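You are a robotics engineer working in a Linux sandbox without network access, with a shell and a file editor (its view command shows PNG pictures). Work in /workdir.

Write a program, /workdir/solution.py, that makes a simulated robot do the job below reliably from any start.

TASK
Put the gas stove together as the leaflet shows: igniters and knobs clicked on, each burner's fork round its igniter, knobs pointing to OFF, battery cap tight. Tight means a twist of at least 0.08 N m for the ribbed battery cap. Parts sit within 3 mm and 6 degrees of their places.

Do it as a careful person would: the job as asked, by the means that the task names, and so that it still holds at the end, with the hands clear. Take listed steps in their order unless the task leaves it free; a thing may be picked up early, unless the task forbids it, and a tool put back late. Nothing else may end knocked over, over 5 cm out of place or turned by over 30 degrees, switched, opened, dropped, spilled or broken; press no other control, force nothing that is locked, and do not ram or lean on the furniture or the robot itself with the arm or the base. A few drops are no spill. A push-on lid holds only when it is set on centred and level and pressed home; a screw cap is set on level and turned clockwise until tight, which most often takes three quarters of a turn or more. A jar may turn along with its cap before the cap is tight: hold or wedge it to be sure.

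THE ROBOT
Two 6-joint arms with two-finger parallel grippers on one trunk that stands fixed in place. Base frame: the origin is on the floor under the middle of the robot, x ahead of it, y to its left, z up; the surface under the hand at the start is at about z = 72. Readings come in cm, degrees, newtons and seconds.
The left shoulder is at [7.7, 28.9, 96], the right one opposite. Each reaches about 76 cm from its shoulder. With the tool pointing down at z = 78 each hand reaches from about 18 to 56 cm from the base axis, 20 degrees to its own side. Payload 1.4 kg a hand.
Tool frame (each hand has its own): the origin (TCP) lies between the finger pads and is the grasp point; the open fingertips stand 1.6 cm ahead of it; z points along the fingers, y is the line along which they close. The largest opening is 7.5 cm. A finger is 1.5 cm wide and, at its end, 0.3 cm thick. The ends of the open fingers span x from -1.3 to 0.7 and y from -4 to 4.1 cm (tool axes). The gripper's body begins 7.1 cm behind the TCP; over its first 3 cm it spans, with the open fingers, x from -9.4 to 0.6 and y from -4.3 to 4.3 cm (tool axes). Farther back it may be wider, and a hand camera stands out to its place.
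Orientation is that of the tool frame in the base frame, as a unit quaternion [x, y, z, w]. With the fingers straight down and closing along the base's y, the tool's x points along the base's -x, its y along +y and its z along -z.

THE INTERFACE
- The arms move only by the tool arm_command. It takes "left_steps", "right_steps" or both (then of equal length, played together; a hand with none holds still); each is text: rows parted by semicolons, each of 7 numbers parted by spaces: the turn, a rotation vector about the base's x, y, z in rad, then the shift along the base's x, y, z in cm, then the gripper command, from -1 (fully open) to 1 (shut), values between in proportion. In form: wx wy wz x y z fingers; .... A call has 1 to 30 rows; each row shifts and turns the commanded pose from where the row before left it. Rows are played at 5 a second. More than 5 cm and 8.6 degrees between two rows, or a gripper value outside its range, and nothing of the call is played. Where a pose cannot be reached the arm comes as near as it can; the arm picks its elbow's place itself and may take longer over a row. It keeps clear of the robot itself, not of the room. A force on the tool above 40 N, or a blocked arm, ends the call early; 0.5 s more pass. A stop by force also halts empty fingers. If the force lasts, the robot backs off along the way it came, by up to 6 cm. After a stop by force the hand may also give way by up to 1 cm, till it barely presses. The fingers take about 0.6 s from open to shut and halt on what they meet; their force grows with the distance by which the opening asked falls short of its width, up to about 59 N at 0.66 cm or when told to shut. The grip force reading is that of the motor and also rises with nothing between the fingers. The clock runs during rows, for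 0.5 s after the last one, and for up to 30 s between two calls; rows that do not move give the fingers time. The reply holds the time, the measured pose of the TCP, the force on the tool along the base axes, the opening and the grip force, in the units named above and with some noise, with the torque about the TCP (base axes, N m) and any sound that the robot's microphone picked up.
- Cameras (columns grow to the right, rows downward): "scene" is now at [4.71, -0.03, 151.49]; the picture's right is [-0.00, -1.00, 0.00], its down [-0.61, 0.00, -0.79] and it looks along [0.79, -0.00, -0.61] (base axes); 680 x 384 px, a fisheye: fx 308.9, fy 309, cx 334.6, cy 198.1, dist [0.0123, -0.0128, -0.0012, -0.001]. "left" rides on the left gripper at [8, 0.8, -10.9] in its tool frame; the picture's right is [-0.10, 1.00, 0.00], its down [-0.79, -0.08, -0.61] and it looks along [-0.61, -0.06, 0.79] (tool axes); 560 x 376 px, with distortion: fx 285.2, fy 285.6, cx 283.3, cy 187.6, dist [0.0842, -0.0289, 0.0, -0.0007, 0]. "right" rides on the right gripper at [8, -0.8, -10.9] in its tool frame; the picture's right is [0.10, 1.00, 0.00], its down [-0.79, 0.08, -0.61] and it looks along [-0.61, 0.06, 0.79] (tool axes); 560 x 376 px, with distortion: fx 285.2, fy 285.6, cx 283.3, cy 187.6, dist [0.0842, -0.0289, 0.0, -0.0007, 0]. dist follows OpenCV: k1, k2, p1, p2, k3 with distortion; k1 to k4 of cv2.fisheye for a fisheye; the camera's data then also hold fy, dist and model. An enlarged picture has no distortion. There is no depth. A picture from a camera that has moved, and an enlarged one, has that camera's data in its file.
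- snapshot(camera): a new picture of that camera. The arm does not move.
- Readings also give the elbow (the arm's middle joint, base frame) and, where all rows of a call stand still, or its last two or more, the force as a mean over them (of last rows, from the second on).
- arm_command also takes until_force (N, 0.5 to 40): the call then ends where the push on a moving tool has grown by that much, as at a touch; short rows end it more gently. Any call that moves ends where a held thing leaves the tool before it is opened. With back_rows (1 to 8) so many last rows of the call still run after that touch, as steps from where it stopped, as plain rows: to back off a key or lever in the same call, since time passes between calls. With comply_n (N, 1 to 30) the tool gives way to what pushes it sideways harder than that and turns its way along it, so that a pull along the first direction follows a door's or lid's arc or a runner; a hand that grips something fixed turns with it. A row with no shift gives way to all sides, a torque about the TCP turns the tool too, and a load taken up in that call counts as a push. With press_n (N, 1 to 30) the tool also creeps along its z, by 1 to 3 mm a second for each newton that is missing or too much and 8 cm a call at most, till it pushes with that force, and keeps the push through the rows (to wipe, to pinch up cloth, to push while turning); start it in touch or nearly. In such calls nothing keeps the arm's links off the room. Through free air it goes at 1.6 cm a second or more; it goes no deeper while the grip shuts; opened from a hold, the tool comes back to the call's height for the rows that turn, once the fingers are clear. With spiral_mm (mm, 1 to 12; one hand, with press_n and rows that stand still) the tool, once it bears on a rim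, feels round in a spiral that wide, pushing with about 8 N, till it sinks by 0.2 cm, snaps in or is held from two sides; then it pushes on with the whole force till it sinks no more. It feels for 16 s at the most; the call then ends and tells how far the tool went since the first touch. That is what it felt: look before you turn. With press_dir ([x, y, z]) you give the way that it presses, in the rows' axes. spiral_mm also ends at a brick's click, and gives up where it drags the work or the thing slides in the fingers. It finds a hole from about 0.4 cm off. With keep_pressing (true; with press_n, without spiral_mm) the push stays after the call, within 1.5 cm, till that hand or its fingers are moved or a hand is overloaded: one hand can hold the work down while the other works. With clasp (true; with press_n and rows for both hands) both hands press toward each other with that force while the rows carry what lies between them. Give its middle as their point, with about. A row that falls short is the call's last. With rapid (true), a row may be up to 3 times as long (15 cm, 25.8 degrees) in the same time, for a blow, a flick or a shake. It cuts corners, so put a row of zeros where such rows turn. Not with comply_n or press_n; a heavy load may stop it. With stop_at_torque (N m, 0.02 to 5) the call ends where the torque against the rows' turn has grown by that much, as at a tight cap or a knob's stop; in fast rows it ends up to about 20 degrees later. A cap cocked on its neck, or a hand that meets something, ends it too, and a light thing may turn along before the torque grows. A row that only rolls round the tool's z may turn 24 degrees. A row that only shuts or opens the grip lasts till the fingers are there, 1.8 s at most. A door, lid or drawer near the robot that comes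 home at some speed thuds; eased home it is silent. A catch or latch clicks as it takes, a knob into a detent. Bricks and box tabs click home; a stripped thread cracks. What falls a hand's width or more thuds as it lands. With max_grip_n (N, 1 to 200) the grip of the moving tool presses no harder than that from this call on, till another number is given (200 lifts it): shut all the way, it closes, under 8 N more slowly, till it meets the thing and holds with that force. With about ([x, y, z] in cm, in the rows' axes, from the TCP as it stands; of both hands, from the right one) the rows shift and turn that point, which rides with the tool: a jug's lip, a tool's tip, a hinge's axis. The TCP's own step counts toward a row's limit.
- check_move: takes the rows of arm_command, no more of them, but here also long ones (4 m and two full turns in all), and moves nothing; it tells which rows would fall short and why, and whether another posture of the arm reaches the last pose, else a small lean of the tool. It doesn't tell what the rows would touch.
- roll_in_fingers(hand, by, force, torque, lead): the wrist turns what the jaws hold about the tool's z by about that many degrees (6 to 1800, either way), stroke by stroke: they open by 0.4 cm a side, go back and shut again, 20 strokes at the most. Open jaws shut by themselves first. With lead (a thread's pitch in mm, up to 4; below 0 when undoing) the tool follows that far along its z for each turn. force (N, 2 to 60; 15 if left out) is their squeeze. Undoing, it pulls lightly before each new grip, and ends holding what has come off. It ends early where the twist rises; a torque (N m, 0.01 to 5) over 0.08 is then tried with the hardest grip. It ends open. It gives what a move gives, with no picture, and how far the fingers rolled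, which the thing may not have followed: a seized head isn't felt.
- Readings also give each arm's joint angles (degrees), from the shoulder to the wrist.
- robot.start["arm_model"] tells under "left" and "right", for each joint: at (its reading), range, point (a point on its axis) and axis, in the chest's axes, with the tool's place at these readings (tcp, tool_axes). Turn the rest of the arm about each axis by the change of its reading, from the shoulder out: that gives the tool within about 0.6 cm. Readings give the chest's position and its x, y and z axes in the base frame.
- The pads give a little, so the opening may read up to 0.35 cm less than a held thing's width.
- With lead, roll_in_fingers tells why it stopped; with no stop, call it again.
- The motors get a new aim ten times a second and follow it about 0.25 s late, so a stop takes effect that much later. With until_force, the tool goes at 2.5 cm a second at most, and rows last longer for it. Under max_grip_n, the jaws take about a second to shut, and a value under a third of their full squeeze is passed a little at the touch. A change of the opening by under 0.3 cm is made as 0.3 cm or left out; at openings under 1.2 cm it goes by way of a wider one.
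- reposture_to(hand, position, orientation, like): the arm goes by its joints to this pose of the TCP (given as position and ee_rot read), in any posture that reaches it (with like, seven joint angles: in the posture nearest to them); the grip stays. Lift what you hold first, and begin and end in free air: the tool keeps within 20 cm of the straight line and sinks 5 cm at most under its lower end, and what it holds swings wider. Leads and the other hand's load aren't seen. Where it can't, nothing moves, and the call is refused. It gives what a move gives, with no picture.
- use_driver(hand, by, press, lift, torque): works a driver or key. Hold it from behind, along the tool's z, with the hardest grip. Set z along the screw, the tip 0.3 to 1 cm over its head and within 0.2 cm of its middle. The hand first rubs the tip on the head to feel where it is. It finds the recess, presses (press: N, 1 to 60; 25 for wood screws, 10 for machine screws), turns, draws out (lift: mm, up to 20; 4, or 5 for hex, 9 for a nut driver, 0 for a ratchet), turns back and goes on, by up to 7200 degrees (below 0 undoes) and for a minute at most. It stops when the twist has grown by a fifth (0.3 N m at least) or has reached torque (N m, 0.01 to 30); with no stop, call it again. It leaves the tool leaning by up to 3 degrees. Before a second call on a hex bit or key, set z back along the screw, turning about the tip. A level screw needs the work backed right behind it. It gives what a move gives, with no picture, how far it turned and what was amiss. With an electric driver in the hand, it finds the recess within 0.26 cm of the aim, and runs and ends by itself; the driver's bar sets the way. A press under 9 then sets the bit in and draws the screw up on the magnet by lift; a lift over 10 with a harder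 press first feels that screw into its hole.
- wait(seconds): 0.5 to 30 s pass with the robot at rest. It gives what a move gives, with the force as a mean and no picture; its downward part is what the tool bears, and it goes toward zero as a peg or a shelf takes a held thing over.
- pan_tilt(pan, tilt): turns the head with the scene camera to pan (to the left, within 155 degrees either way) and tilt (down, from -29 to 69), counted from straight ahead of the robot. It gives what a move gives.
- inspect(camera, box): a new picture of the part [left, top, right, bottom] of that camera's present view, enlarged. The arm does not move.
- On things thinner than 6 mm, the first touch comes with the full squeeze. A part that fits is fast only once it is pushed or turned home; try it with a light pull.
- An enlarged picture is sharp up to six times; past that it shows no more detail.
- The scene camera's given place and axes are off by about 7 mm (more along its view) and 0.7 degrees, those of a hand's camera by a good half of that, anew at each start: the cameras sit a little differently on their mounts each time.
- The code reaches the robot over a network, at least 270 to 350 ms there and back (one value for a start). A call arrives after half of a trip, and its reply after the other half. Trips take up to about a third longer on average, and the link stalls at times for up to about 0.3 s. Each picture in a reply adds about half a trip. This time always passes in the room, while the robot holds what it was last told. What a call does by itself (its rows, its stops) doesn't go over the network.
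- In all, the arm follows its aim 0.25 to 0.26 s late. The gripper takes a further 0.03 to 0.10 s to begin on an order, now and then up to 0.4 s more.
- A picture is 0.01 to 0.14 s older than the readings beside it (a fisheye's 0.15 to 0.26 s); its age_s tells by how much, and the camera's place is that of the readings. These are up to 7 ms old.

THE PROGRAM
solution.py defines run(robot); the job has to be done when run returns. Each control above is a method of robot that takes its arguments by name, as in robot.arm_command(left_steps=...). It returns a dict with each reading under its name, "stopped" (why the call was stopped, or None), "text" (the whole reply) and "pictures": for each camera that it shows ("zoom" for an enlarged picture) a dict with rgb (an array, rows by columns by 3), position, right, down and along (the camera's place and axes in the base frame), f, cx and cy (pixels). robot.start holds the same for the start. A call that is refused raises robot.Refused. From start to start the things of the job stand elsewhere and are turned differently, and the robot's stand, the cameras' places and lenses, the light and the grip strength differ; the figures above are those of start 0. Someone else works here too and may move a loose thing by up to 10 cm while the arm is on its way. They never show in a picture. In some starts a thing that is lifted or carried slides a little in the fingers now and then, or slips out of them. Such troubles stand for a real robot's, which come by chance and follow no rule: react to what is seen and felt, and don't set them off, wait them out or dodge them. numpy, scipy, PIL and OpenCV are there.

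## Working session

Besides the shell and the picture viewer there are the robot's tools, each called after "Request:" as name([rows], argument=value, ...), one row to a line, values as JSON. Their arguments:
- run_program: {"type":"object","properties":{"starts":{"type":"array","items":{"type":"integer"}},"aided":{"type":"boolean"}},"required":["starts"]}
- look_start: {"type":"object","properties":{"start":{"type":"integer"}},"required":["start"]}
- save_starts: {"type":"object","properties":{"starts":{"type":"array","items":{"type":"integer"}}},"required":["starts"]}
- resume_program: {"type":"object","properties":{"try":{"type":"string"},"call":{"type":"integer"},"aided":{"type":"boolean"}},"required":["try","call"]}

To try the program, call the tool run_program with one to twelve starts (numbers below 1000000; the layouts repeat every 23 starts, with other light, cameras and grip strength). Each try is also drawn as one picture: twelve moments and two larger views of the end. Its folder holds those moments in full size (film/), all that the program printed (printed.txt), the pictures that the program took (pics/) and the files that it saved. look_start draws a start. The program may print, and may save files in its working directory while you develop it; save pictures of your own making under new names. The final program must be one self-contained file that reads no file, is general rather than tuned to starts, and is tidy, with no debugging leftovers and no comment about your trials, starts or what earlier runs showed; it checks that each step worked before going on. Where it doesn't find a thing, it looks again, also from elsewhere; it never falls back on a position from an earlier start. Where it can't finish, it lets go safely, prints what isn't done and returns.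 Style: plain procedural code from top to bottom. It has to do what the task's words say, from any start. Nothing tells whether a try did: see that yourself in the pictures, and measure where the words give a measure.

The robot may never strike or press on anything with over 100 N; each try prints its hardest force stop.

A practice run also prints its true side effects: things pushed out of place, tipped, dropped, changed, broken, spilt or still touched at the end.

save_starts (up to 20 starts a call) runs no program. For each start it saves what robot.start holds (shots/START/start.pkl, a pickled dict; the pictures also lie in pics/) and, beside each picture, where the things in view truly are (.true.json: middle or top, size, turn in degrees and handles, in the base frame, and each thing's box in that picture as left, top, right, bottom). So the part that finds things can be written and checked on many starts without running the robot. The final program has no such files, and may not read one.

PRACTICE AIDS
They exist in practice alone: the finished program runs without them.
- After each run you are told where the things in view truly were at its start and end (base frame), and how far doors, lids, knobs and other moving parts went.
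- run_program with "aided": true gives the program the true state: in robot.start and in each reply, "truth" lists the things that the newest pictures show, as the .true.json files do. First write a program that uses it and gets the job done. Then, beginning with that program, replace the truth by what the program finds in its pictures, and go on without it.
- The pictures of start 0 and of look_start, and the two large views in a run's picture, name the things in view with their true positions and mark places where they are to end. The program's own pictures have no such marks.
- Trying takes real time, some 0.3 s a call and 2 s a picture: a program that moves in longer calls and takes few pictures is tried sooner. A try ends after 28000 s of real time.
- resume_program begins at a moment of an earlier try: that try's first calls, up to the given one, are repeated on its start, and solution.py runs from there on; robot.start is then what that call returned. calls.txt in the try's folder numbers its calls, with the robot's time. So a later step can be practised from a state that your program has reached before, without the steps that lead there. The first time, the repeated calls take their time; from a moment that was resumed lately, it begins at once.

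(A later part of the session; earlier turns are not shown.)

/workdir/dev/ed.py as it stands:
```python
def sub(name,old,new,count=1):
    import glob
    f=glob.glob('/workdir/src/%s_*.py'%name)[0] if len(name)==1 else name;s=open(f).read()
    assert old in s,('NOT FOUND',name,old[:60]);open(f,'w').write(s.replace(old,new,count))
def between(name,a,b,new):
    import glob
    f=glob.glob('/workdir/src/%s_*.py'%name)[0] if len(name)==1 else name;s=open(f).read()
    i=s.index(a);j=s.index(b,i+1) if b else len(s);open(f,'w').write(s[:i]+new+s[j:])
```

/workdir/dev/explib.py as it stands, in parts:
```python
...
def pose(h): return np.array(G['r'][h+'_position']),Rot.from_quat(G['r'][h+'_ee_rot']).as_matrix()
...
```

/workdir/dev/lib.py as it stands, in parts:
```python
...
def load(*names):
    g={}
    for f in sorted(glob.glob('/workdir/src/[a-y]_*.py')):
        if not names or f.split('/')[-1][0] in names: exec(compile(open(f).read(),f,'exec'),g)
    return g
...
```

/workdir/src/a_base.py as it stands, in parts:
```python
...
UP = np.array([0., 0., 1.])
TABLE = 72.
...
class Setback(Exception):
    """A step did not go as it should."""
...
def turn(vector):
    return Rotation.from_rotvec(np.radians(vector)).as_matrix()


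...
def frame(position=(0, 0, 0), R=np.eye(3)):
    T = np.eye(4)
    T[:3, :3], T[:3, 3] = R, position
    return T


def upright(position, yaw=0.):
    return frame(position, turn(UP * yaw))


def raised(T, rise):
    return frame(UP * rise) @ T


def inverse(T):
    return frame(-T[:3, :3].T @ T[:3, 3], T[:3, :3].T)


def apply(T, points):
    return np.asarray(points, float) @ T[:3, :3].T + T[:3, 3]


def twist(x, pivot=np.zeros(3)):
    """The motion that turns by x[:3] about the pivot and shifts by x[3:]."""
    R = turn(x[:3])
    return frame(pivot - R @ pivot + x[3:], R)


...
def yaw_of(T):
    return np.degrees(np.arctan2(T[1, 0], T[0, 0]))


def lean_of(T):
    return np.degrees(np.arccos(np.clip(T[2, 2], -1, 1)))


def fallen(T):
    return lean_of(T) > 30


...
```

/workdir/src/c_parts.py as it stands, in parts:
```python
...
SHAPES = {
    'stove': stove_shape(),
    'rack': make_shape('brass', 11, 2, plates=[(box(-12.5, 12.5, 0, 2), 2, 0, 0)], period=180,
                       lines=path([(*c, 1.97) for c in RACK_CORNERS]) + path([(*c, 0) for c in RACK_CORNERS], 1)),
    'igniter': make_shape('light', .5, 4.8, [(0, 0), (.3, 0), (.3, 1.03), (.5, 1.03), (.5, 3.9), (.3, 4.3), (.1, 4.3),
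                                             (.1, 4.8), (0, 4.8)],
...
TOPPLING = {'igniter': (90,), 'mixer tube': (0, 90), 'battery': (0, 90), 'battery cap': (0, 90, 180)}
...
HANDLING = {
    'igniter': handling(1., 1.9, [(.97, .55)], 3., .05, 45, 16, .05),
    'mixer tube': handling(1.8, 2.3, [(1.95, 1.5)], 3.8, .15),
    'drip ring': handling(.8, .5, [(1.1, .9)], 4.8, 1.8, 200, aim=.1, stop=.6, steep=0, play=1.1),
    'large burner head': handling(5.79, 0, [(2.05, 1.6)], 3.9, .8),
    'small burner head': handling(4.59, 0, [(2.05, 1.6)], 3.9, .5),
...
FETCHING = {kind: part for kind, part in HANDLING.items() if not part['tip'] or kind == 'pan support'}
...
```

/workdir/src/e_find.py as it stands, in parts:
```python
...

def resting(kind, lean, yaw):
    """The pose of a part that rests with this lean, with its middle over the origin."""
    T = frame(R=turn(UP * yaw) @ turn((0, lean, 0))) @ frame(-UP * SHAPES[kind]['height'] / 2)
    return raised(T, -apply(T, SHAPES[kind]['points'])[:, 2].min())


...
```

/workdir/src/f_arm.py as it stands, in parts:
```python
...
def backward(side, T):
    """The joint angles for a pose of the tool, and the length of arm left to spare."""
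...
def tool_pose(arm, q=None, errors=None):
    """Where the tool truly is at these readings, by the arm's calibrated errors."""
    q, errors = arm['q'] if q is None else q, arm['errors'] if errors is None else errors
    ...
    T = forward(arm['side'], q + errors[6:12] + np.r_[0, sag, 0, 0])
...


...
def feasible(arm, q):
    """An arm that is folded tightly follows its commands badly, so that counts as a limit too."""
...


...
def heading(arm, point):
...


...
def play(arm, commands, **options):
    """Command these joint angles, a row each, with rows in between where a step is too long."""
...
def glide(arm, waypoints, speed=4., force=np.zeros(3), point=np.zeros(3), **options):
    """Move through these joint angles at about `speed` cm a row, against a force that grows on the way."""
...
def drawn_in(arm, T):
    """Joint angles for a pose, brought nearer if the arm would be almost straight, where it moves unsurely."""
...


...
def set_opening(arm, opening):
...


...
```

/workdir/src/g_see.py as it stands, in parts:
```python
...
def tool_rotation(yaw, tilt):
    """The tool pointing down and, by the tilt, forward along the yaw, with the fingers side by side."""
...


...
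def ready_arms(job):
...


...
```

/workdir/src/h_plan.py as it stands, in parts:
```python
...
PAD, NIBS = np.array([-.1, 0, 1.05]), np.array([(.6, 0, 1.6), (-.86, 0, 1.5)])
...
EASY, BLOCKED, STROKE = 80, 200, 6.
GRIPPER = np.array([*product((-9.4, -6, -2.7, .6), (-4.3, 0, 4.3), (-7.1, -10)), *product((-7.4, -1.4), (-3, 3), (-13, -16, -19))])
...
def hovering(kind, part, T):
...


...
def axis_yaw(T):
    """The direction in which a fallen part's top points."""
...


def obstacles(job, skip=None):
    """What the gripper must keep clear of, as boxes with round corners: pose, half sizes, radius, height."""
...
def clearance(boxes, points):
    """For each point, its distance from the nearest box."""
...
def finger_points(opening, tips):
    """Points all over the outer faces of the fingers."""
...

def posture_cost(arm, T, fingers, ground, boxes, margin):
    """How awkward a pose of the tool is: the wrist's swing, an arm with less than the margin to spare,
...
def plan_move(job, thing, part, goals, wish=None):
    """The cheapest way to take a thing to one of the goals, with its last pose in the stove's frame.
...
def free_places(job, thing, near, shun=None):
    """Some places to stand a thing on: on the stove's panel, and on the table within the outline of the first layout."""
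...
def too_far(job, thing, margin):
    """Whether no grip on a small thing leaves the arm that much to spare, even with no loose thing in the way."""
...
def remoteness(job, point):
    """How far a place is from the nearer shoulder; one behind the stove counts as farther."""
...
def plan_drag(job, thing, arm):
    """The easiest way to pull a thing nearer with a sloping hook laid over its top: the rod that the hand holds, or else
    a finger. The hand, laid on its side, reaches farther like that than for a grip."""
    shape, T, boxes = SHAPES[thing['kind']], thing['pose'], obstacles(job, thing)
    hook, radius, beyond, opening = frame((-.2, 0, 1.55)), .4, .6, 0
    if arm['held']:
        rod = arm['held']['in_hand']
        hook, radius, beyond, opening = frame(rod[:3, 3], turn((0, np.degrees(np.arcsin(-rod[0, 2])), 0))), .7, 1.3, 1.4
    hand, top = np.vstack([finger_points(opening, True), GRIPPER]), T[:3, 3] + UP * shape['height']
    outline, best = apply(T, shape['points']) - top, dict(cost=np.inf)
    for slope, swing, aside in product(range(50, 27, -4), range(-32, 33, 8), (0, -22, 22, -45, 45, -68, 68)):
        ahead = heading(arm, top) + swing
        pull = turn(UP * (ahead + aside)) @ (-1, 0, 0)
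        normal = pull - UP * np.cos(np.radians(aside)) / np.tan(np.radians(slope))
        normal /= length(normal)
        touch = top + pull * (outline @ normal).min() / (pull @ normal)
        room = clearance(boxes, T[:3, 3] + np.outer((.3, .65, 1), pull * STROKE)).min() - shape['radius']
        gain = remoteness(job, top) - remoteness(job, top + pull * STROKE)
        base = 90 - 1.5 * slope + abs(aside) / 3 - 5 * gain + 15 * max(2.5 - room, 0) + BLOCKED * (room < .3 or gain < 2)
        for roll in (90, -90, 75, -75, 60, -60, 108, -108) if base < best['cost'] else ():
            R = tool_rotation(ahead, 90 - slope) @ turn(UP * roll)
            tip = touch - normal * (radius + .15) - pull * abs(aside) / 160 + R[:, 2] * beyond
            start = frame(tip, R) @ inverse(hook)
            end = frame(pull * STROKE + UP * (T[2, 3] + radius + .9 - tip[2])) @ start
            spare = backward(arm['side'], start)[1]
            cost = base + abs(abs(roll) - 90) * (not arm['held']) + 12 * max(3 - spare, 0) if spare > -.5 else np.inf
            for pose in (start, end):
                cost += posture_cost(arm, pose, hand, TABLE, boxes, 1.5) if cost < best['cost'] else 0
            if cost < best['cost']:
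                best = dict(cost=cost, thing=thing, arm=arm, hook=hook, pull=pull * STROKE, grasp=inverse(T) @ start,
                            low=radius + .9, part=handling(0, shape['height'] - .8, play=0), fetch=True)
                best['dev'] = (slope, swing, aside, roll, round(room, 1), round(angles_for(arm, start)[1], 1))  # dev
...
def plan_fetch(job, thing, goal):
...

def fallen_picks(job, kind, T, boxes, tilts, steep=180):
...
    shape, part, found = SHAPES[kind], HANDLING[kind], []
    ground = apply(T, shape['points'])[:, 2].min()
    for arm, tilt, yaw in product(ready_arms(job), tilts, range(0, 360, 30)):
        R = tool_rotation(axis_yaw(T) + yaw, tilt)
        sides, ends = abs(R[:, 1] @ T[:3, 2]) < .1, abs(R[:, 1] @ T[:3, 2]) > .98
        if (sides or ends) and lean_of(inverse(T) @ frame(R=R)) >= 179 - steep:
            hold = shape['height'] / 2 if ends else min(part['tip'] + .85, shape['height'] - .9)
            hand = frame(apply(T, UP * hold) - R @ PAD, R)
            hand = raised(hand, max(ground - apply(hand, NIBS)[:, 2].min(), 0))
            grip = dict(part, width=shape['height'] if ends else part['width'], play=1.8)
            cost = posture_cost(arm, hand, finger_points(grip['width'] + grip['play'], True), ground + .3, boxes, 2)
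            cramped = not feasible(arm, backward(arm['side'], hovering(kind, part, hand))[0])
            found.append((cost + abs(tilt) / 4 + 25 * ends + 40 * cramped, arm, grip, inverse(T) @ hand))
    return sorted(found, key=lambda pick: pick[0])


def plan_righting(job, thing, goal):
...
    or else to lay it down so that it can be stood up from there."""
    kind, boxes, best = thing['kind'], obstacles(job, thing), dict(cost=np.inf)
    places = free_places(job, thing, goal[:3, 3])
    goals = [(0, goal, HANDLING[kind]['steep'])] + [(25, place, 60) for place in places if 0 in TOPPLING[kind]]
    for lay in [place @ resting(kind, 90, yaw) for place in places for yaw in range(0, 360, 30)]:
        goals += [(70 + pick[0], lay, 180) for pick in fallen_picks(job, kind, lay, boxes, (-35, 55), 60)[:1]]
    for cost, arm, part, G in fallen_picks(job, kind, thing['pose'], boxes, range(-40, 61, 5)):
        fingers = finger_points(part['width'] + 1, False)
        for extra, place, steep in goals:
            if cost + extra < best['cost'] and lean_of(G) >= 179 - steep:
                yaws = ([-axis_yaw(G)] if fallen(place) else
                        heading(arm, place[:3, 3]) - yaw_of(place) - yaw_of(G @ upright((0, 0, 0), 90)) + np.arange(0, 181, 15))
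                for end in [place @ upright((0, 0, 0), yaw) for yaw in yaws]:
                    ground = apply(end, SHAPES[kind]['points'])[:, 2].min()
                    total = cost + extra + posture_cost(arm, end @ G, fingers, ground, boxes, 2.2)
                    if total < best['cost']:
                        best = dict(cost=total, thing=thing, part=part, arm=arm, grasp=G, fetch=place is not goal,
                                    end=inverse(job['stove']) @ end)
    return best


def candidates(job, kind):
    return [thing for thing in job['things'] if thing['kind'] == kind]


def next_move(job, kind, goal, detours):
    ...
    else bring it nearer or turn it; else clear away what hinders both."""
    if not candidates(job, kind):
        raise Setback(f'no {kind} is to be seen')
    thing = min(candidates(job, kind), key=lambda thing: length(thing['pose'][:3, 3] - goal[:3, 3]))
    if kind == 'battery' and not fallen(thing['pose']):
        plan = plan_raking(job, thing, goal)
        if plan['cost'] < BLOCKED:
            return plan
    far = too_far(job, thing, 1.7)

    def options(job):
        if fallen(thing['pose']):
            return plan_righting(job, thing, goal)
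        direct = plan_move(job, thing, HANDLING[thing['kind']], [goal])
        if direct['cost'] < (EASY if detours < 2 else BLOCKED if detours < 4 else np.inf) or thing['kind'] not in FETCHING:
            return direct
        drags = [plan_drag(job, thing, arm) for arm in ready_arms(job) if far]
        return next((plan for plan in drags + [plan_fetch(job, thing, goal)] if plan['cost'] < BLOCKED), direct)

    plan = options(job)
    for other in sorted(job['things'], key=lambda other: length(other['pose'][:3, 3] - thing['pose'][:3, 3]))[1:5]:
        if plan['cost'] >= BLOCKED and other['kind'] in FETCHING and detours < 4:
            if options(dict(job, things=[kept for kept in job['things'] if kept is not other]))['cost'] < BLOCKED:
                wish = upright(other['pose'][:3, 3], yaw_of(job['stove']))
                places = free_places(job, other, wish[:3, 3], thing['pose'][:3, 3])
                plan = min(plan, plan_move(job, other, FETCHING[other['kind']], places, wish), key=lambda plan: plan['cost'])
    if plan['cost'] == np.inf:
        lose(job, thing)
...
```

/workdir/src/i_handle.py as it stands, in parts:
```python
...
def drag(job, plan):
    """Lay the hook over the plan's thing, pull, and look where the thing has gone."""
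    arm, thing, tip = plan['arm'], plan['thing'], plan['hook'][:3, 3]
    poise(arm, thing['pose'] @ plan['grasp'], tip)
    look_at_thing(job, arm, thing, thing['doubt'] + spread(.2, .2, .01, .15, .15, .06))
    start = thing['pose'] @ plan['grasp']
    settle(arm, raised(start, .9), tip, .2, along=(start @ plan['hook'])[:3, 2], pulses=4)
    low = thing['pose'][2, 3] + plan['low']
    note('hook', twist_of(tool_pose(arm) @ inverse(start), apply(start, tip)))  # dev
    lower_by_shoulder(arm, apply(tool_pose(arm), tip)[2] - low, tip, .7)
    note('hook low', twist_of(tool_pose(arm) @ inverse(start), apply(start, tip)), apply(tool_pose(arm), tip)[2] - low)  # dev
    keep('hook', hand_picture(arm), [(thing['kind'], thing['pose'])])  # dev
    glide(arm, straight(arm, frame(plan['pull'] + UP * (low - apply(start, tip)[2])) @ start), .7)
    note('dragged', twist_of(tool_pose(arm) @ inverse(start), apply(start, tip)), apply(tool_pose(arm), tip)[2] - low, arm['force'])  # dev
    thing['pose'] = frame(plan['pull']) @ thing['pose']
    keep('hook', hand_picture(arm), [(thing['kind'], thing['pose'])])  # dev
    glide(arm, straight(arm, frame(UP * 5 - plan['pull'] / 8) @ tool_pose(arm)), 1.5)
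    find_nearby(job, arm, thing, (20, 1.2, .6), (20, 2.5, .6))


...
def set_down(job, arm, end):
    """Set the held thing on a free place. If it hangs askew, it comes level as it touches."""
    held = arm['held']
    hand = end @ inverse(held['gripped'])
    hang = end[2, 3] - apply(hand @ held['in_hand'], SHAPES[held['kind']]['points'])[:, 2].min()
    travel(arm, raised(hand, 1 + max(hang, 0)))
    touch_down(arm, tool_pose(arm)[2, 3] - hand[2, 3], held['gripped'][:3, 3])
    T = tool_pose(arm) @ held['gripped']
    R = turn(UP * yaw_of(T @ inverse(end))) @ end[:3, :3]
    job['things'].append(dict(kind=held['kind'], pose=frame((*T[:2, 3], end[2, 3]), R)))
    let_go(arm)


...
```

```bash
cd /workdir/dev; python - <<'E'
from ed import *
sub('e','''def resting(kind, lean, yaw):''','''def lowest(kind, T):
    return apply(T, SHAPES[kind]['points'])[:, 2].min()


def resting(kind, lean, yaw):''')
sub('e',"raised(T, -apply(T, SHAPES[kind]['points'])[:, 2].min())","raised(T, -lowest(kind, T))")
between('h','def fallen_picks(','def candidates(','''def fallen_picks(job, kind, T, boxes, tilts, steep=180):
    """The grips on a fallen part, by its sides or its ends, that leave the tool at most so steep once the part stands.
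    Cheapest first: the cost, the arm, the handling and the tool's pose in the part's frame."""
    height, part, ground, found = SHAPES[kind]['height'], HANDLING[kind], lowest(kind, T), []
    for arm, tilt, yaw in product(ready_arms(job), tilts, range(0, 360, 30)):
        R = tool_rotation(axis_yaw(T) + yaw, tilt)
        sides, ends = abs(R[:, 1] @ T[:3, 2]) < .1, abs(R[:, 1] @ T[:3, 2]) > .98
        if (sides or ends) and lean_of(inverse(T) @ frame(R=R)) > 178 - steep:
            hand = frame(apply(T, UP * (height / 2 if ends else min(part['tip'] + 1.4, height - .9))) - R @ PAD, R)
            hand = raised(hand, max(ground - apply(hand, NIBS)[:, 2].min(), 0))
            grip = dict(part, width=height if ends else part['width'], play=1.8)
            cost = posture_cost(arm, hand, finger_points(grip['width'] + grip['play'], True), ground + .3, boxes, 2)
            cramped = not feasible(arm, backward(arm['side'], hovering(kind, part, hand))[0])
            found.append((cost + abs(tilt) / 4 + 25 * ends + 40 * cramped, arm, grip, inverse(T) @ hand))
    return sorted(found, key=lambda pick: pick[0])


def best_end(kind, pick, goals, boxes):
    """Of the goals (each a cost, a pose and the tool's greatest tilt), the cheapest for this grip: cost, goal, exact pose."""
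    _, arm, part, G = pick
    fingers, best = finger_points(part['width'] + 1, False), (np.inf, None, None)
    for extra, goal, steep in goals:
        radial = heading(arm, goal[:3, 3]) - yaw_of(goal) - yaw_of(G @ upright((0, 0, 0), 90))
        for yaw in [-axis_yaw(G)] if fallen(goal) else radial + np.arange(15, 166, 15):
            end = goal @ upright((0, 0, 0), yaw)
            if extra < best[0] and lean_of(G) > 178 - steep:
                cost = extra + posture_cost(arm, end @ G, fingers, lowest(kind, end), boxes, 2.2)
                best = min(best, (cost, goal, end), key=lambda item: item[0])
    return best


def plan_righting(job, thing, goal):
    """The cheapest way to take a fallen part straight to its goal, or else to stand it up on a free place,
    or else to lay it down so that one of these can be done from there."""
    kind, boxes, best = thing['kind'], obstacles(job, thing), dict(cost=np.inf)
    places = free_places(job, thing, goal[:3, 3]) + free_places(job, thing, thing['pose'][:3, 3])[:4]
    stands = [(0, goal, HANDLING[kind]['steep'])] + [(20, place, 60) for place in places if 0 in TOPPLING[kind]]
    lays, endings = [], {}
    for lay in [place @ resting(kind, 90, yaw) for place in places for yaw in range(0, 360, 30)]:
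        costs = [np.inf]
        for pick in fallen_picks(job, kind, lay, boxes, (-40, -30, 55), 60):
            way = pick[1]['name'], round(lean_of(pick[3]))
            endings[way] = endings[way] if way in endings else best_end(kind, pick, stands, boxes)[0]
            costs.append(pick[0] + endings[way])
        lays.append((60 + min(costs) / 2 + 2 * (lay[2, 3] - TABLE), lay, 180))
    goals = stands + sorted(lays, key=lambda lay: lay[0])
    for pick in fallen_picks(job, kind, thing['pose'], boxes, range(-40, 61, 5)):
        cost, place, end = best_end(kind, pick, [goal for goal in goals if pick[0] + goal[0] < best['cost']], boxes)
        if pick[0] + cost < best['cost']:
            best = dict(cost=pick[0] + cost, thing=thing, part=pick[2], arm=pick[1], grasp=pick[3], fetch=place is not goal,
                        end=inverse(job['stove']) @ end)
    return best


''')
between('h',"    far = too_far(job, thing, 1.7)\n","    plan = options(job)","""    down = fallen(thing['pose'])
    far = remoteness(job, thing['pose'][:3, 3]) > 60 if down else too_far(job, thing, 1.7)
    good = np.inf if detours > 3 and not down else BLOCKED if detours > 1 or down else EASY

    def options(job):
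        direct = plan_righting(job, thing, goal) if down else plan_move(job, thing, HANDLING[kind], [goal])
        if direct['cost'] < good or kind not in FETCHING:
            return direct
        plans = [plan_drag(job, thing, arm) for arm in ready_arms(job) if far] + ([] if down else [plan_fetch(job, thing, goal)])
        return next((plan for plan in plans if plan['cost'] < BLOCKED), direct)

""")
sub('h',"""    hand, top = np.vstack([finger_points(opening, True), GRIPPER]), T[:3, 3] + UP * shape['height']
    outline, best = apply(T, shape['points']) - top, dict(cost=np.inf)
""","""    hand, ground = np.vstack([finger_points(opening, True), GRIPPER]), lowest(thing['kind'], T)
    top = np.r_[apply(T, UP * shape['height'] / 2)[:2], ground + shape['height']]
    outline, best = apply(T, shape['points']) - top, dict(cost=np.inf)
""")
sub('h',"room = clearance(boxes, T[:3, 3] + np.outer(","room = clearance(boxes, top - UP * shape['height'] + np.outer(")
sub('h',"UP * (T[2, 3] + radius + .9 - tip[2])","UP * (ground + radius + .9 - tip[2])")
sub('i',"low = thing['pose'][2, 3] + plan['low']","low = lowest(thing['kind'], thing['pose']) + plan['low']")
sub('i',"hang = end[2, 3] - apply(hand @ held['in_hand'], SHAPES[held['kind']]['points'])[:, 2].min()","hang = lowest(held['kind'], end) - lowest(held['kind'], hand @ held['in_hand'])")
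E
python - <<'E'
from lib import *
g=load()
for k,s in g['SHAPES'].items(): print(k,round(s['points'][:,2].min(),2),end='; ')
E
python dry3.py 0,1,2,3 0,1,2,3,14,17 > /tmp/a.txt 2>&1 & python dry3.py 4,5,6,7 0,1,2,3,14,17 > /tmp/b.txt 2>&1; wait; cat /tmp/a.txt /tmp/b.txt
```

```text
stove 3.2; rack 0.0; igniter 0.03; mixer tube 0.1; battery 0.0; drip ring 0.0; large burner head 0.0; small burner head 0.0; large flame ring 0.0; small flame ring 0.0; large burner cap 0.5; small burner cap 0.5; bezel 0.0; knob 0.0; battery cap 0.0; pan support 1.75;   3s 0 igniter -1 at [43. 16.] yaw 49 lean 90: l t0 g90 w1.0 /112 @52,24,79 lay-120 > l t40 g50 w1.0 /45
  3s 0 igniter 1 at [35.  2.] yaw 83 lean 90: l t0 g90 w1.0 /114 @52,24,79 lay-120 > l t40 g50 w1.0 /55
  3s 0 mixer tube -1 at [37. 19.] yaw 83 lean 90: l t30 g60 w1.8 /49 @52,10,78 stand > l t30 g30 w1.8 /30
  4s 0 mixer tube 1 at [41. -4.] yaw -117 lean 90: r t50 g40 w1.8 /68 @41,-30,72 stand > r t45 g45 w1.8 /56
  3s 0 battery 0 at [45. 10.] yaw 131 lean 90: l t35 g55 w1.4 /88 @39,28,72 stand > l t20 g20 w1.4 /20
 10s 0 battery cap 0 at [ 74. -33.] yaw -42 lean 90: DRAG>r t50 g140 w3.0 /123 @39,25,74 lay60 > l t30 g60 w3.0 /42 @51,22,78 stand > l t25 g25 w3.0 /25
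  3s 1 igniter -1 at [45. 10.] yaw 54 lean 90: l t0 g90 w1.0 /116 @54,19,79 lay90 > l t40 g50 w1.0 /42
  3s 1 igniter 1 at [37.  1.] yaw -5 lean 90: l t35 g125 w1.0 /153 @53,2,79 lay-90 > r t40 g50 w1.0 /56
  3s 1 mixer tube -1 at [38. 16.] yaw 99 lean 90: l t30 g60 w1.8 /51 @53,9,78 stand > l t40 g40 w1.8 /40
  5s 1 mixer tube 1 at [45. -7.] yaw -69 lean 90: r t5 g85 w1.8 /124 @53,-10,79 lay-90 > r t30 g60 w1.8 /50 @53,9,78 stand > r t45 g45 w1.8 /46
  4s 1 battery 0 at [48.  4.] yaw -83 lean 90: r t45 g90 w5 /132 @38,-11,73 lay-60 > r t30 g60 w1.4 /26
  7s 1 battery cap 0 at [ 58. -25.] yaw 89 lean 90: r t0 g90 w3.0 /112 @42,-14,74 lay150 > r t30 g60 w3.0 /51 @53,-12,78 stand > r t35 g35 w3.0 /35
  2s 2 igniter -1 at [40. 23.] yaw 61 lean 90: l t40 g50 w1.0 /255
  3s 2 igniter 1 at [40. 10.] yaw 172 lean 90: l t10 g80 w1.0 /106 @51,3,79 lay150 > r t30 g60 w1.0 /48
  6s 2 mixer tube -1 at [37. 31.] yaw 81 lean 90: l t0 g90 w1.8 /108 @52,58,73 lay150 > l t30 g60 w1.8 /62 @49,4,78 stand > l t20 g20 w1.8 /20
  4s 2 mixer tube 1 at [33.  8.] yaw -148 lean 90: l t30 g60 w1.8 /50 @49,4,78 stand > l t30 g30 w1.8 /30
 10s 2 battery 0 at [40. 18.] yaw -38 lean 90: l t0 g90 w1.4 /302 @33,37,73 lay60 > l t30 g60 w1.4 /22
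  8s 2 battery cap 0 at [ 72. -18.] yaw 178 lean 90: DRAG>r t45 g45 w3.0 /95 @33,-1,72 stand > l t0 g0 w3.0 /0
  3s 3 igniter -1 at [30.  9.] yaw 136 lean 90: l t0 g90 w1.0 /100 @49,10,79 lay-150 > l t40 g50 w1.0 /44
  3s 3 igniter 1 at [25. -1.] yaw -153 lean 90: r t10 g100 w1.0 /114 @46,-10,79 lay-90 > r t40 g50 w1.0 /49
  3s 3 mixer tube -1 at [39. 15.] yaw 91 lean 90: l t30 g60 w1.8 /50 @47,-1,78 stand > l t25 g25 w1.8 /25
  5s 3 mixer tube 1 at [37. -7.] yaw -22 lean 90: l t15 g105 w1.8 /120 @53,38,73 lay120 > l t30 g60 w1.8 /63 @47,-1,78 stand > r t30 g30 w1.8 /30
  4s 3 battery 0 at [31.  1.] yaw 32 lean 90: l t0 g90 w1.4 /99 @42,27,73 lay120 > l t30 g60 w1.4 /31
 12s 3 battery cap 0 at [ 78. -31.] yaw 10 lean 180: DRAG>r t50 g130 w3.0 /131 @39,-22,74 lay120 > r t30 g60 w3.0 /51 @46,-12,78 stand > r t25 g25 w3.0 /25
  3s 4 igniter -1 at [45.  4.] yaw 160 lean 90: l t20 g70 w1.0 /134 @53,22,79 lay90 > l t40 g50 w1.0 /42
  3s 4 igniter 1 at [45.  3.] yaw 16 lean 90: l t45 g135 w1.0 /162 @52,-6,79 lay-90 > r t30 g60 w1.0 /48
  5s 4 mixer tube -1 at [42. 13.] yaw -25 lean 90: l t40 g130 w1.8 /98 @43,-17,73 lay-60 > r t30 g60 w1.8 /45 @52,-9,78 stand > l t35 g35 w1.8 /35
  5s 4 mixer tube 1 at [39. -5.] yaw 104 lean 90: r t0 g90 w1.8 /95 @43,-17,73 lay-60 > r t30 g60 w1.8 /45 @53,12,78 stand > r t45 g45 w1.8 /48
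  4s 4 battery 0 at [45. -1.] yaw 174 lean 90: l t10 g80 w1.4 /100 @43,21,73 lay120 > l t30 g60 w1.4 /31
 12s 4 battery cap 0 at [ 81. -23.] yaw 30 lean 180: X
  3s 5 igniter -1 at [36.  2.] yaw 63 lean 90: l t0 g90 w1.0 /105 @53,44,73 lay-90 > l t30 g60 w1.0 /65
  3s 5 igniter 1 at [37. -4.] yaw -150 lean 90: r t15 g75 w1.0 /104 @54,0,79 lay-150 > l t40 g50 w1.0 /48
  6s 5 mixer tube -1 at [45.  7.] yaw -80 lean 90: l t25 g90 w4 /129 @36,13,73 lay-120 > l t30 g60 w1.8 /46 @51,20,78 stand > l t35 g35 w1.8 /35
  6s 5 mixer tube 1 at [ 45. -11.] yaw 30 lean 90: r t50 g140 w1.8 /116 @34,8,73 lay60 > l t30 g60 w1.8 /48 @52,-13,78 stand > r t40 g40 w1.8 /40
  5s 5 battery 0 at [38. -5.] yaw 85 lean 90: l t0 g90 w1.4 /79 @36,-9,73 lay120 > r t30 g60 w1.4 /25
 12s 5 battery cap 0 at [ 81. -38.] yaw 159 lean 180: X
  3s 6 igniter -1 at [43.  6.] yaw 55 lean 90: l t20 g110 w1.0 /125 @43,26,73 lay-90 > l t40 g50 w1.0 /37
  3s 6 igniter 1 at [44.  6.] yaw -46 lean 90: r t10 g80 w1.0 /161 @53,-11,79 lay150 > r t40 g50 w1.0 /49
  5s 6 mixer tube -1 at [43. -5.] yaw -38 lean 90: r t0 g90 w1.8 /118 @51,-8,79 lay-90 > r t30 g60 w1.8 /51 @53,22,78 stand > l t35 g35 w1.8 /35
  3s 6 mixer tube 1 at [35. 17.] yaw 108 lean 90: l t30 g60 w1.8 /57 @52,1,78 stand > r t40 g40 w1.8 /44
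  4s 6 battery 0 at [45.  3.] yaw -90 lean 90: r t25 g90 w5 /127 @36,-10,73 lay-60 > r t30 g60 w1.4 /27
  7s 6 battery cap 0 at [ 71. -25.] yaw -164 lean 180: r t50 g130 w3.0 /137 @39,-14,74 lay90 > r t30 g60 w3.0 /49 @51,-10,78 stand > r t35 g35 w3.0 /35
  3s 7 igniter -1 at [42.  2.] yaw -16 lean 90: l t45 g135 w1.0 /149 @48,-11,79 lay-90 > r t40 g50 w1.0 /59
  3s 7 igniter 1 at [42.  2.] yaw -179 lean 90: r t25 g65 w1.0 /117 @50,-0,79 lay-150 > l t40 g50 w1.0 /48
  4s 7 mixer tube -1 at [39. 16.] yaw 46 lean 90: l t0 g90 w1.8 /114 @49,17,79 lay90 > l t30 g60 w1.8 /50 @48,-13,78 stand > l t35 g35 w1.8 /35
  5s 7 mixer tube 1 at [36. -4.] yaw 41 lean 90: r t0 g90 w1.8 /108 @48,-11,79 lay-90 > r t30 g60 w1.8 /50 @49,19,78 stand > r t45 g45 w1.8 /47
  8s 7 battery 0 at [43.  2.] yaw -61 lean 90: r t30 g60 w1.4 /255
 14s 7 battery cap 0 at [ 66. -31.] yaw -48 lean 180: r t50 g130 w3.0 /352 @41,-22,74 lay120 > r t30 g60 w3.0 /49 @48,-13,78 stand > r t25 g25 w3.0 /25
```

```bash
cd /workdir/dev; python - <<'E'
from ed import *
sub('e',"    return apply(T, SHAPES[kind]['points'])[:, 2].min()\n","    return min(apply(T, SHAPES[kind]['points'])[:, 2].min(), T[2, 3])\n")
sub('h',"""    stands = [(0, goal, HANDLING[kind]['steep'])] + [(20, place, 60) for place in places if 0 in TOPPLING[kind]]
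""","""    stands = [(0, place, 60) for place in places] if 0 in TOPPLING[kind] else [(0, goal, 55)]
""")
sub('h','''"""The cheapest way to take a fallen part straight to its goal, or else to stand it up on a free place,
    or else to lay it down so that one of these can be done from there."""''','''"""The cheapest way to stand a fallen part up on a free place, or in its seat if it cannot stand by itself;
    or else to lay it down so that this can be done from there."""''')
sub('h',"(-40, -30, 55), 60)","(-40, -35, 55), 60)")
E
cat > r7.py <<'E'
_put = put
DROPPED = {}
def put(job, arm, seat):
    held = arm['held']; kind = held['kind']; key = (kind, job.get('step'))
    if kind in TOPPLING and key not in DROPPED:
        DROPPED[key] = 1
        rnd = np.random.default_rng(int(abs(job['robot'].start['left_position'][1]) * 100) + job['step'])
        h = rnd.uniform(3, 9); a = rnd.uniform(0, 360); shift = turn(UP * a)[:, 0] * rnd.uniform(.5, 2.5) * (kind != 'battery cap')
        T = frame(shift) @ raised(tool_pose(arm), h)
        if kind == 'battery cap': T = twist(np.r_[0, rnd.uniform(20, 45), 0, -6, 0, 0], T[:3, 3]) @ T
        glide(arm, [drawn_in(arm, raised(tool_pose(arm), h)), drawn_in(arm, T)])
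        set_opening(arm, held['width'] + 2.5)
        try: play(arm, [arm['aim_q']] * 8)
        except Setback: pass
        arm['grip'] = 1; play(arm, [arm['aim_q']] * 5)
        raise Setback('DEV SLIP %s from %s' % (kind, held['thing']['pose'][:3, 3].round(1)))
    return _put(job, arm, seat)
E
cd ..; python dev/build.py --level 0 --tail r7.py "ONLY={0:(0,1,2),3:(3,14,17),5:(1,2,14),6:(0,3,17)}"
```

```text
built 2130 lines
```

Request:
run_program(starts=[0,3,5,6])

```text
start 0: the program ran to its end; ended at 969 s after 380 calls; force stops 1, the hardest at 40 N; side effects: gs igniter small broken; picture: runs/038_start0/film.png
truly, at the start (base frame, cm): cream gas stove middle [61.2, 4.7, 75.9], turned -85.0 degrees; brass mixer tube middle [36.6, 14.8, 74.6], turned -75.0 degrees; drip ring middle [41.0, 45.6, 72.9], turned -88.0 degrees; large burner head middle [58.4, 33.6, 73.4], turned -64.0 degrees; large flame ring middle [49.2, 33.0, 72.6], turned -89.0 degrees; large burner cap middle [37.1, 31.5, 72.7], turned -92.0 degrees; black pan support middle [62.6, 52.5, 74.4], turned -97.0 degrees; chrome knob bezel middle [34.8, 23.2, 72.4], turned -78.0 degrees; brass mixer tube middle [41.9, -4.5, 74.6], turned -75.0 degrees; drip ring middle [44.8, -42.6, 72.9], turned -107.0 degrees; small burner head middle [56.9, -28.3, 73.4], turned -82.0 degrees; small flame ring middle [46.8, -23.9, 72.6], turned -99.0 degrees; small burner cap middle [36.7, -22.2, 72.7], turned -84.0 degrees; black pan support middle [64.9, -43.3, 74.4], turned -92.0 degrees; chrome knob bezel middle [39.3, -14.3, 72.4], turned -102.0 degrees; green igniter battery middle [39.3, 5.1, 75.1], turned -75.0 degrees
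truly, at the end (base frame, cm): cream gas stove middle [61.2, 4.6, 75.9], turned -85.0 degrees; brass mixer tube middle [63.7, 16.1, 77.2], turned -65.0 degrees; drip ring middle [41.0, 45.6, 72.9], turned -88.0 degrees; large burner head middle [58.4, 33.6, 73.4], turned -64.0 degrees; large flame ring middle [49.2, 33.0, 72.6], turned -89.0 degrees; large burner cap middle [37.1, 31.5, 72.7], turned -92.0 degrees; black pan support middle [62.6, 52.5, 74.4], turned -97.0 degrees; chrome knob bezel middle [34.8, 23.2, 72.4], turned -78.0 degrees; brass mixer tube middle [41.7, -4.5, 74.6], turned -75.0 degrees; drip ring middle [44.8, -42.6, 72.9], turned -107.0 degrees; small burner head middle [56.9, -28.3, 73.4], turned -82.0 degrees; small flame ring middle [46.8, -23.9, 72.6], turned -99.0 degrees; small burner cap middle [36.7, -22.2, 72.7], turned -84.0 degrees; black pan support middle [64.9, -43.3, 74.4], turned -92.0 degrees; chrome knob bezel middle [39.3, -14.3, 72.4], turned -102.0 degrees; green igniter battery middle [39.2, 5.2, 75.1], turned -75.0 degrees
igniter from [38.4 10.1 72.9]
52 SETBACK DEV SLIP igniter from [38.4 10.1 72.9]
65 FOUND igniter True [38.03,10.68,75.65] 0.26 [0.,-0.]
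97 ==  1 igniter 1 t 324
Setback: DEV SLIP igniter from [40.8  0.8 72.9]
112 SETBACK DEV SLIP igniter from [40.8  0.8 72.9]
192 FOUND igniter False [62.03,26.29,72.49] 89.89 [1.,0.09]
Setback: the fingers do not get round the igniter
204 SETBACK the fingers do not get round the igniter
Setback: the fingers do not get round the igniter
219 SETBACK the fingers do not get round the igniter
Setback: the fingers do not get round the igniter
234 SETBACK the fingers do not get round the igniter
Setback: the fingers do not get round the igniter
249 SETBACK the fingers do not get round the igniter
Setback: the igniter is not seen well
259 SETBACK the igniter is not seen well
Setback: the fingers do not get round the igniter
273 SETBACK the fingers do not get round the igniter
Setback: the fingers do not get round the igniter
285 SETBACK the fingers do not get round the igniter
Setback: the fingers do not get round the igniter
297 SETBACK the fingers do not get round the igniter
Setback: stopped in row 4 (left hand): the force on the tool passed its limit at 40 N (the readings are from after the stop); the commanded pose is now the measured one
303 SETBACK stopped in row 4 (left hand): the force on the tool passed its limit at 40 N (the readings are from after the stop); the commanded pose is now the measured one
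Setback: the fingers do not get round the igniter
322 SETBACK the fingers do not get round the igniter
327 == FAILED igniter 1
328 ==  2 mixer tube -1 t 1120
Setback: DEV SLIP mixer tube from [37.2 15.  72.4]
341 SETBACK DEV SLIP mixer tube from [37.2 15.  72.4]
354 FOUND mixer tube False [37.54,15.72,75.85] 1.31 [0.02,-0.01]
379 ==  end t 1243
Not done: the mixer tube on the left
Not done: the mixer tube on the right
Not done: the drip ring on the left
Not done: the drip ring on the right
Not done: the large burner head on the left
Not done: the small burner head on the right
Not done: the large flame ring on the left
Not done: the small flame ring on the right
Not done: the large burner cap on the left
Not done: the small burner cap on the right
Not done: the bezel on the left
Not done: the bezel on the right
Not done: the battery in the middle
Not done: the knob on the left
Not done: the knob on the right
Not done: the battery cap in the middle
Not done: the pan support on the left
Not done: the pan support on the right

start 3: the program ran to its end; ended at 845 s after 372 calls; force stops 0; side effects: none; picture: runs/038_start3/film.png
truly, at the start (base frame, cm): cream gas stove middle [57.3, 2.6, 75.9], turned -92.0 degrees; brass mixer tube middle [39.4, 14.0, 74.6], turned -98.0 degrees; drip ring middle [41.2, 48.8, 72.9], turned -94.0 degrees; large flame ring middle [48.9, 31.5, 72.6], turned -107.0 degrees; large burner cap middle [39.5, 36.2, 72.7], turned -93.0 degrees; black pan support middle [61.6, 52.4, 74.4], turned -75.0 degrees; chrome knob bezel middle [38.3, 22.9, 72.4], turned -62.0 degrees; brass mixer tube middle [36.6, -5.8, 74.6], turned -98.0 degrees; drip ring middle [41.9, -38.8, 72.9], turned -74.0 degrees; small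 burner head middle [60.2, -28.1, 73.4], turned -90.0 degrees; small flame ring middle [47.7, -24.4, 72.6], turned -86.0 degrees; small burner cap middle [35.4, -22.1, 72.7], turned -87.0 degrees; black pan support middle [61.3, -42.4, 74.4], turned -98.0 degrees; chrome knob bezel middle [35.1, -14.7, 72.4], turned -85.0 degrees; green igniter battery middle [38.0, 4.1, 75.1], turned -98.0 degrees; white igniter middle [38.7, 9.1, 75.4], turned -98.0 degrees
truly, at the end (base frame, cm): cream gas stove middle [57.2, 2.6, 75.9], turned -92.0 degrees; brass mixer tube middle [39.4, 14.0, 74.6], turned -98.0 degrees; drip ring middle [41.2, 48.8, 72.9], turned -94.0 degrees; large burner head middle [58.6, 31.5, 73.4], turned -78.0 degrees; large flame ring middle [48.9, 31.5, 72.6], turned -107.0 degrees; large burner cap middle [39.5, 36.2, 72.7], turned -93.0 degrees; black pan support middle [61.6, 52.4, 74.4], turned -75.0 degrees; chrome knob bezel middle [38.3, 22.9, 72.4], turned -62.0 degrees; brass mixer tube middle [60.4, -6.4, 77.2], turned -113.0 degrees; drip ring middle [41.9, -38.8, 72.9], turned -74.0 degrees; small burner head middle [60.2, -28.1, 73.4], turned -90.0 degrees; small flame ring middle [47.7, -24.4, 72.6], turned -86.0 degrees; small burner cap middle [35.4, -22.1, 72.7], turned -87.0 degrees; black pan support middle [61.3, -42.4, 74.4], turned -98.0 degrees; chrome knob bezel middle [35.1, -14.7, 72.4], turned -85.0 degrees; black stove knob middle [72.7, 37.4, 73.3], turned -118.0 degrees
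38 ==  3 mixer tube 1 t 168
Setback: DEV SLIP mixer tube from [36.1 -5.8 72.4]
51 SETBACK DEV SLIP mixer tube from [36.1 -5.8 72.4]
64 FOUND mixer tube False [37.2,-4.81,75.67] 0.68 [0.01,0.]
86 ==  14 battery 0 t 277
116 ==  fetched t 357
Setback: DEV SLIP battery from [ 45.8 -12.4  78.1]
128 SETBACK DEV SLIP battery from [ 45.8 -12.4  78.1]
141 FOUND battery False [46.31,-13.34,80.38] 0.42 [0.01,0.]
167 ==  17 battery cap 0 t 482
182 ==  fetched t 523
Setback: DEV SLIP battery cap from [46.5  8.8 78.1]
196 SETBACK DEV SLIP battery cap from [46.5  8.8 78.1]
209 FOUND battery cap False [42.28,8.51,73.47] 90.00 [-1.,-0.01]
223 ==  fetched t 635
238 ==  fetched t 669
371 ==  end t 1062
Not done: the mixer tube on the right
Not done: the drip ring on the left
Not done: the drip ring on the right
Not done: the large burner head on the left
Not done: the small burner head on the right
Not done: the large flame ring on the left
Not done: the small flame ring on the right
Not done: the large burner cap on the left
Not done: the small burner cap on the right
Not done: the bezel on the left
Not done: the bezel on the right
Not done: the battery in the middle
Not done: the knob on the left
Not done: the knob on the right
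Not done: the battery cap in the middle
Not done: the pan support on the left
Not done: the pan support on the right

start 5: the program ran to its end; ended at 1526 s after 601 calls; force stops 0; side effects: none; picture: runs/038_start5/film.png
truly, at the start (base frame, cm): cream gas stove middle [61.5, 2.7, 75.9], turned -90.0 degrees; brass mixer tube middle [44.6, 9.4, 74.6], turned -92.0 degrees; drip ring middle [41.5, 51.6, 72.9], turned -100.0 degrees; large burner head middle [60.4, 30.1, 73.4], turned -110.0 degrees; large flame ring middle [49.5, 32.8, 72.6], turned -58.0 degrees; large burner cap middle [38.4, 35.4, 72.7], turned -104.0 degrees; black pan support middle [65.0, 50.9, 74.4], turned -81.0 degrees; chrome knob bezel middle [35.4, 20.5, 72.4], turned -112.0 degrees; brass mixer tube middle [43.9, -10.6, 74.6], turned -92.0 degrees; drip ring middle [41.5, -37.9, 72.9], turned -78.0 degrees; small burner head middle [60.2, -23.8, 73.4], turned -88.0 degrees; small flame ring middle [48.2, -24.0, 72.6], turned -83.0 degrees; small burner cap middle [36.5, -23.7, 72.7], turned -98.0 degrees; black pan support middle [61.7, -37.1, 74.4], turned -95.0 degrees; chrome knob bezel middle [35.0, -8.5, 72.4], turned -96.0 degrees; green igniter battery middle [44.2, -0.6, 75.1], turned -92.0 degrees
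truly, at the end (base frame, cm): cream gas stove middle [61.5, 2.7, 75.9], turned -90.0 degrees; brass mixer tube middle [46.9, 7.2, 75.8], turned -96.0 degrees; drip ring middle [41.5, 51.6, 72.9], turned -100.0 degrees; large burner head middle [60.4, 30.1, 73.4], turned -110.0 degrees; large flame ring middle [49.5, 32.8, 72.6], turned -58.0 degrees; large burner cap middle [38.4, 35.4, 72.7], turned -104.0 degrees; black pan support middle [65.0, 50.9, 74.4], turned -81.0 degrees; chrome knob bezel middle [35.4, 20.5, 72.4], turned -112.0 degrees; brass mixer tube middle [43.5, -10.9, 74.6], turned -92.0 degrees; drip ring middle [41.5, -37.9, 72.9], turned -78.0 degrees; small burner head middle [60.2, -23.8, 73.4], turned -88.0 degrees; small flame ring middle [48.2, -24.0, 72.6], turned -83.0 degrees; small burner cap middle [36.5, -23.7, 72.7], turned -98.0 degrees; black pan support middle [61.7, -37.0, 74.4], turned -94.0 degrees; chrome knob bezel middle [35.0, -8.5, 72.4], turned -96.0 degrees; green igniter battery middle [53.2, 3.8, 77.7], turned -87.0 degrees
261 FOUND igniter False [74.34,21.87,72.48] 89.64 [1.,-0.]
Setback: the mixer tube is not where it was
266 SETBACK the mixer tube is not where it was
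280 FOUND mixer tube False [47.53,8.5,72.45] 90.12 [0.01,1.]
Setback: the fingers do not get round the mixer tube
296 SETBACK the fingers do not get round the mixer tube
Setback: the fingers do not get round the mixer tube
317 SETBACK the fingers do not get round the mixer tube
Setback: the fingers do not get round the mixer tube
338 SETBACK the fingers do not get round the mixer tube
Setback: the fingers do not get round the mixer tube
359 SETBACK the fingers do not get round the mixer tube
Setback: the fingers do not get round the mixer tube
380 SETBACK the fingers do not get round the mixer tube
Setback: the fingers do not get round the mixer tube
401 SETBACK the fingers do not get round the mixer tube
Setback: the left arm does not get where it is sent
407 SETBACK the left arm does not get where it is sent
Setback: the left arm does not get where it is sent
413 SETBACK the left arm does not get where it is sent
Setback: the left arm does not get where it is sent
419 SETBACK the left arm does not get where it is sent
Setback: the left arm does not get where it is sent
425 SETBACK the left arm does not get where it is sent
Setback: the left arm does not get where it is sent
431 SETBACK the left arm does not get where it is sent
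436 == FAILED mixer tube -1
438 ==  14 battery 0 t 1485
480 ==  fetched t 1601
Setback: the knob is not where it was
502 SETBACK the knob is not where it was
517 ==  fetched t 1711
Setback: DEV SLIP battery from [36.2  3.3 71.9]
528 SETBACK DEV SLIP battery from [36.2  3.3 71.9]
541 FOUND battery False [32.19,-2.36,72.52] 91.27 [0.55,-0.84]
562 ==  fetched t 1834
576 ==  fetched t 1872
600 ==  end t 1922
Not done: the mixer tube on the left
Not done: the mixer tube on the right
Not done: the drip ring on the left
Not done: the drip ring on the right
Not done: the large burner head on the left
Not done: the small burner head on the right
Not done: the large flame ring on the left
Not done: the small flame ring on the right
Not done: the large burner cap on the left
Not done: the small burner cap on the right
Not done: the bezel on the left
Not done: the bezel on the right
Not done: the battery in the middle
Not done: the knob on the left
Not done: the knob on the right
Not done: the battery cap in the middle
Not done: the pan support on the left
Not done: the pan support on the right

start 6: the program ran to its end; ended at 1028 s after 447 calls; force stops 0; side effects: none; picture: runs/038_start6/film.png
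truly, at the start (base frame, cm): cream gas stove middle [61.1, 4.7, 75.9], turned -95.0 degrees; brass mixer tube middle [34.7, 15.2, 74.6], turned -70.0 degrees; drip ring middle [40.6, 53.3, 72.9], turned -76.0 degrees; large burner head middle [57.7, 31.9, 73.4], turned -89.0 degrees; large flame ring middle [45.7, 33.1, 72.6], turned -92.0 degrees; large burner cap middle [36.8, 36.1, 72.7], turned -57.0 degrees; black pan support middle [62.2, 49.8, 74.4], turned -113.0 degrees; chrome knob bezel middle [34.2, 26.3, 72.4], turned -88.0 degrees; brass mixer tube middle [41.6, -3.6, 74.6], turned -70.0 degrees; drip ring middle [42.4, -43.2, 72.9], turned -83.0 degrees; small burner head middle [59.0, -22.4, 73.4], turned -101.0 degrees; small flame ring middle [51.0, -24.2, 72.6], turned -78.0 degrees; small burner cap middle [41.6, -27.0, 72.7], turned -125.0 degrees; black pan support middle [61.6, -37.4, 74.4], turned -90.0 degrees; chrome knob bezel middle [38.9, -18.9, 72.4], turned -99.0 degrees; green igniter battery middle [38.2, 5.8, 75.1], turned -70.0 degrees
truly, at the end (base frame, cm): cream gas stove middle [61.1, 4.7, 75.9], turned -95.0 degrees; brass mixer tube middle [34.6, 15.2, 74.6], turned -70.0 degrees; drip ring middle [40.6, 53.3, 72.9], turned -76.0 degrees; large burner head middle [57.7, 31.9, 73.4], turned -89.0 degrees; large flame ring middle [45.7, 33.1, 72.6], turned -92.0 degrees; large burner cap middle [36.8, 36.1, 72.7], turned -57.0 degrees; black pan support middle [62.2, 49.8, 74.4], turned -113.0 degrees; chrome knob bezel middle [34.2, 26.3, 72.4], turned -88.0 degrees; brass mixer tube middle [63.9, -4.5, 77.2], turned -80.0 degrees; drip ring middle [42.4, -43.2, 72.9], turned -83.0 degrees; small burner head middle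 [59.0, -22.4, 73.4], turned -101.0 degrees; small flame ring middle [51.0, -24.2, 72.6], turned -78.0 degrees; small burner cap middle [41.6, -27.0, 72.7], turned -125.0 degrees; black pan support middle [59.3, -38.8, 74.4], turned -82.0 degrees; chrome knob bezel middle [38.9, -18.9, 72.4], turned -99.0 degrees; white igniter middle [61.7, 15.8, 78.2], turned -19.0 degrees
38 ==  0 igniter -1 t 170
Setback: DEV SLIP igniter from [36.9 10.  72.9]
53 SETBACK DEV SLIP igniter from [36.9 10.  72.9]
77 FOUND igniter False [42.,9.3,72.44] 90.08 [0.94,0.35]
92 ==  fetched t 331
107 ==  fetched t 357
120 ==  fetched t 384
133 ==  fetched t 413
148 ==  fetched t 445
174 ==  3 mixer tube 1 t 510
Setback: DEV SLIP mixer tube from [42.3 -4.  72.4]
188 SETBACK DEV SLIP mixer tube from [42.3 -4.  72.4]
201 FOUND mixer tube False [44.36,-4.75,74.84] 1.38 [0.02,0.01]
224 ==  17 battery cap 0 t 630
Setback: stopped in row 8 (right hand): the arm was blocked; the commanded pose is now the measured one
227 SETBACK stopped in row 8 (right hand): the arm was blocked; the commanded pose is now the measured one
259 ==  fetched t 743
284 ==  fetched t 817
Setback: DEV SLIP battery cap from [50.9  1.4 78.1]
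299 SETBACK DEV SLIP battery cap from [50.9  1.4 78.1]
315 FOUND battery cap False [43.75,13.71,73.4] 89.07 [-0.99,-0.12]
328 ==  fetched t 955
347 ==  fetched t 1008
446 ==  end t 1295
Not done: the mixer tube on the right
Not done: the drip ring on the left
Not done: the drip ring on the right
Not done: the large burner head on the left
Not done: the small burner head on the right
Not done: the large flame ring on the left
Not done: the small flame ring on the right
Not done: the large burner cap on the left
Not done: the small burner cap on the right
Not done: the bezel on the left
Not done: the bezel on the right
Not done: the battery in the middle
Not done: the knob on the left
Not done: the knob on the right
Not done: the battery cap in the middle
Not done: the pan support on the left
Not done: the pan support on the right
```

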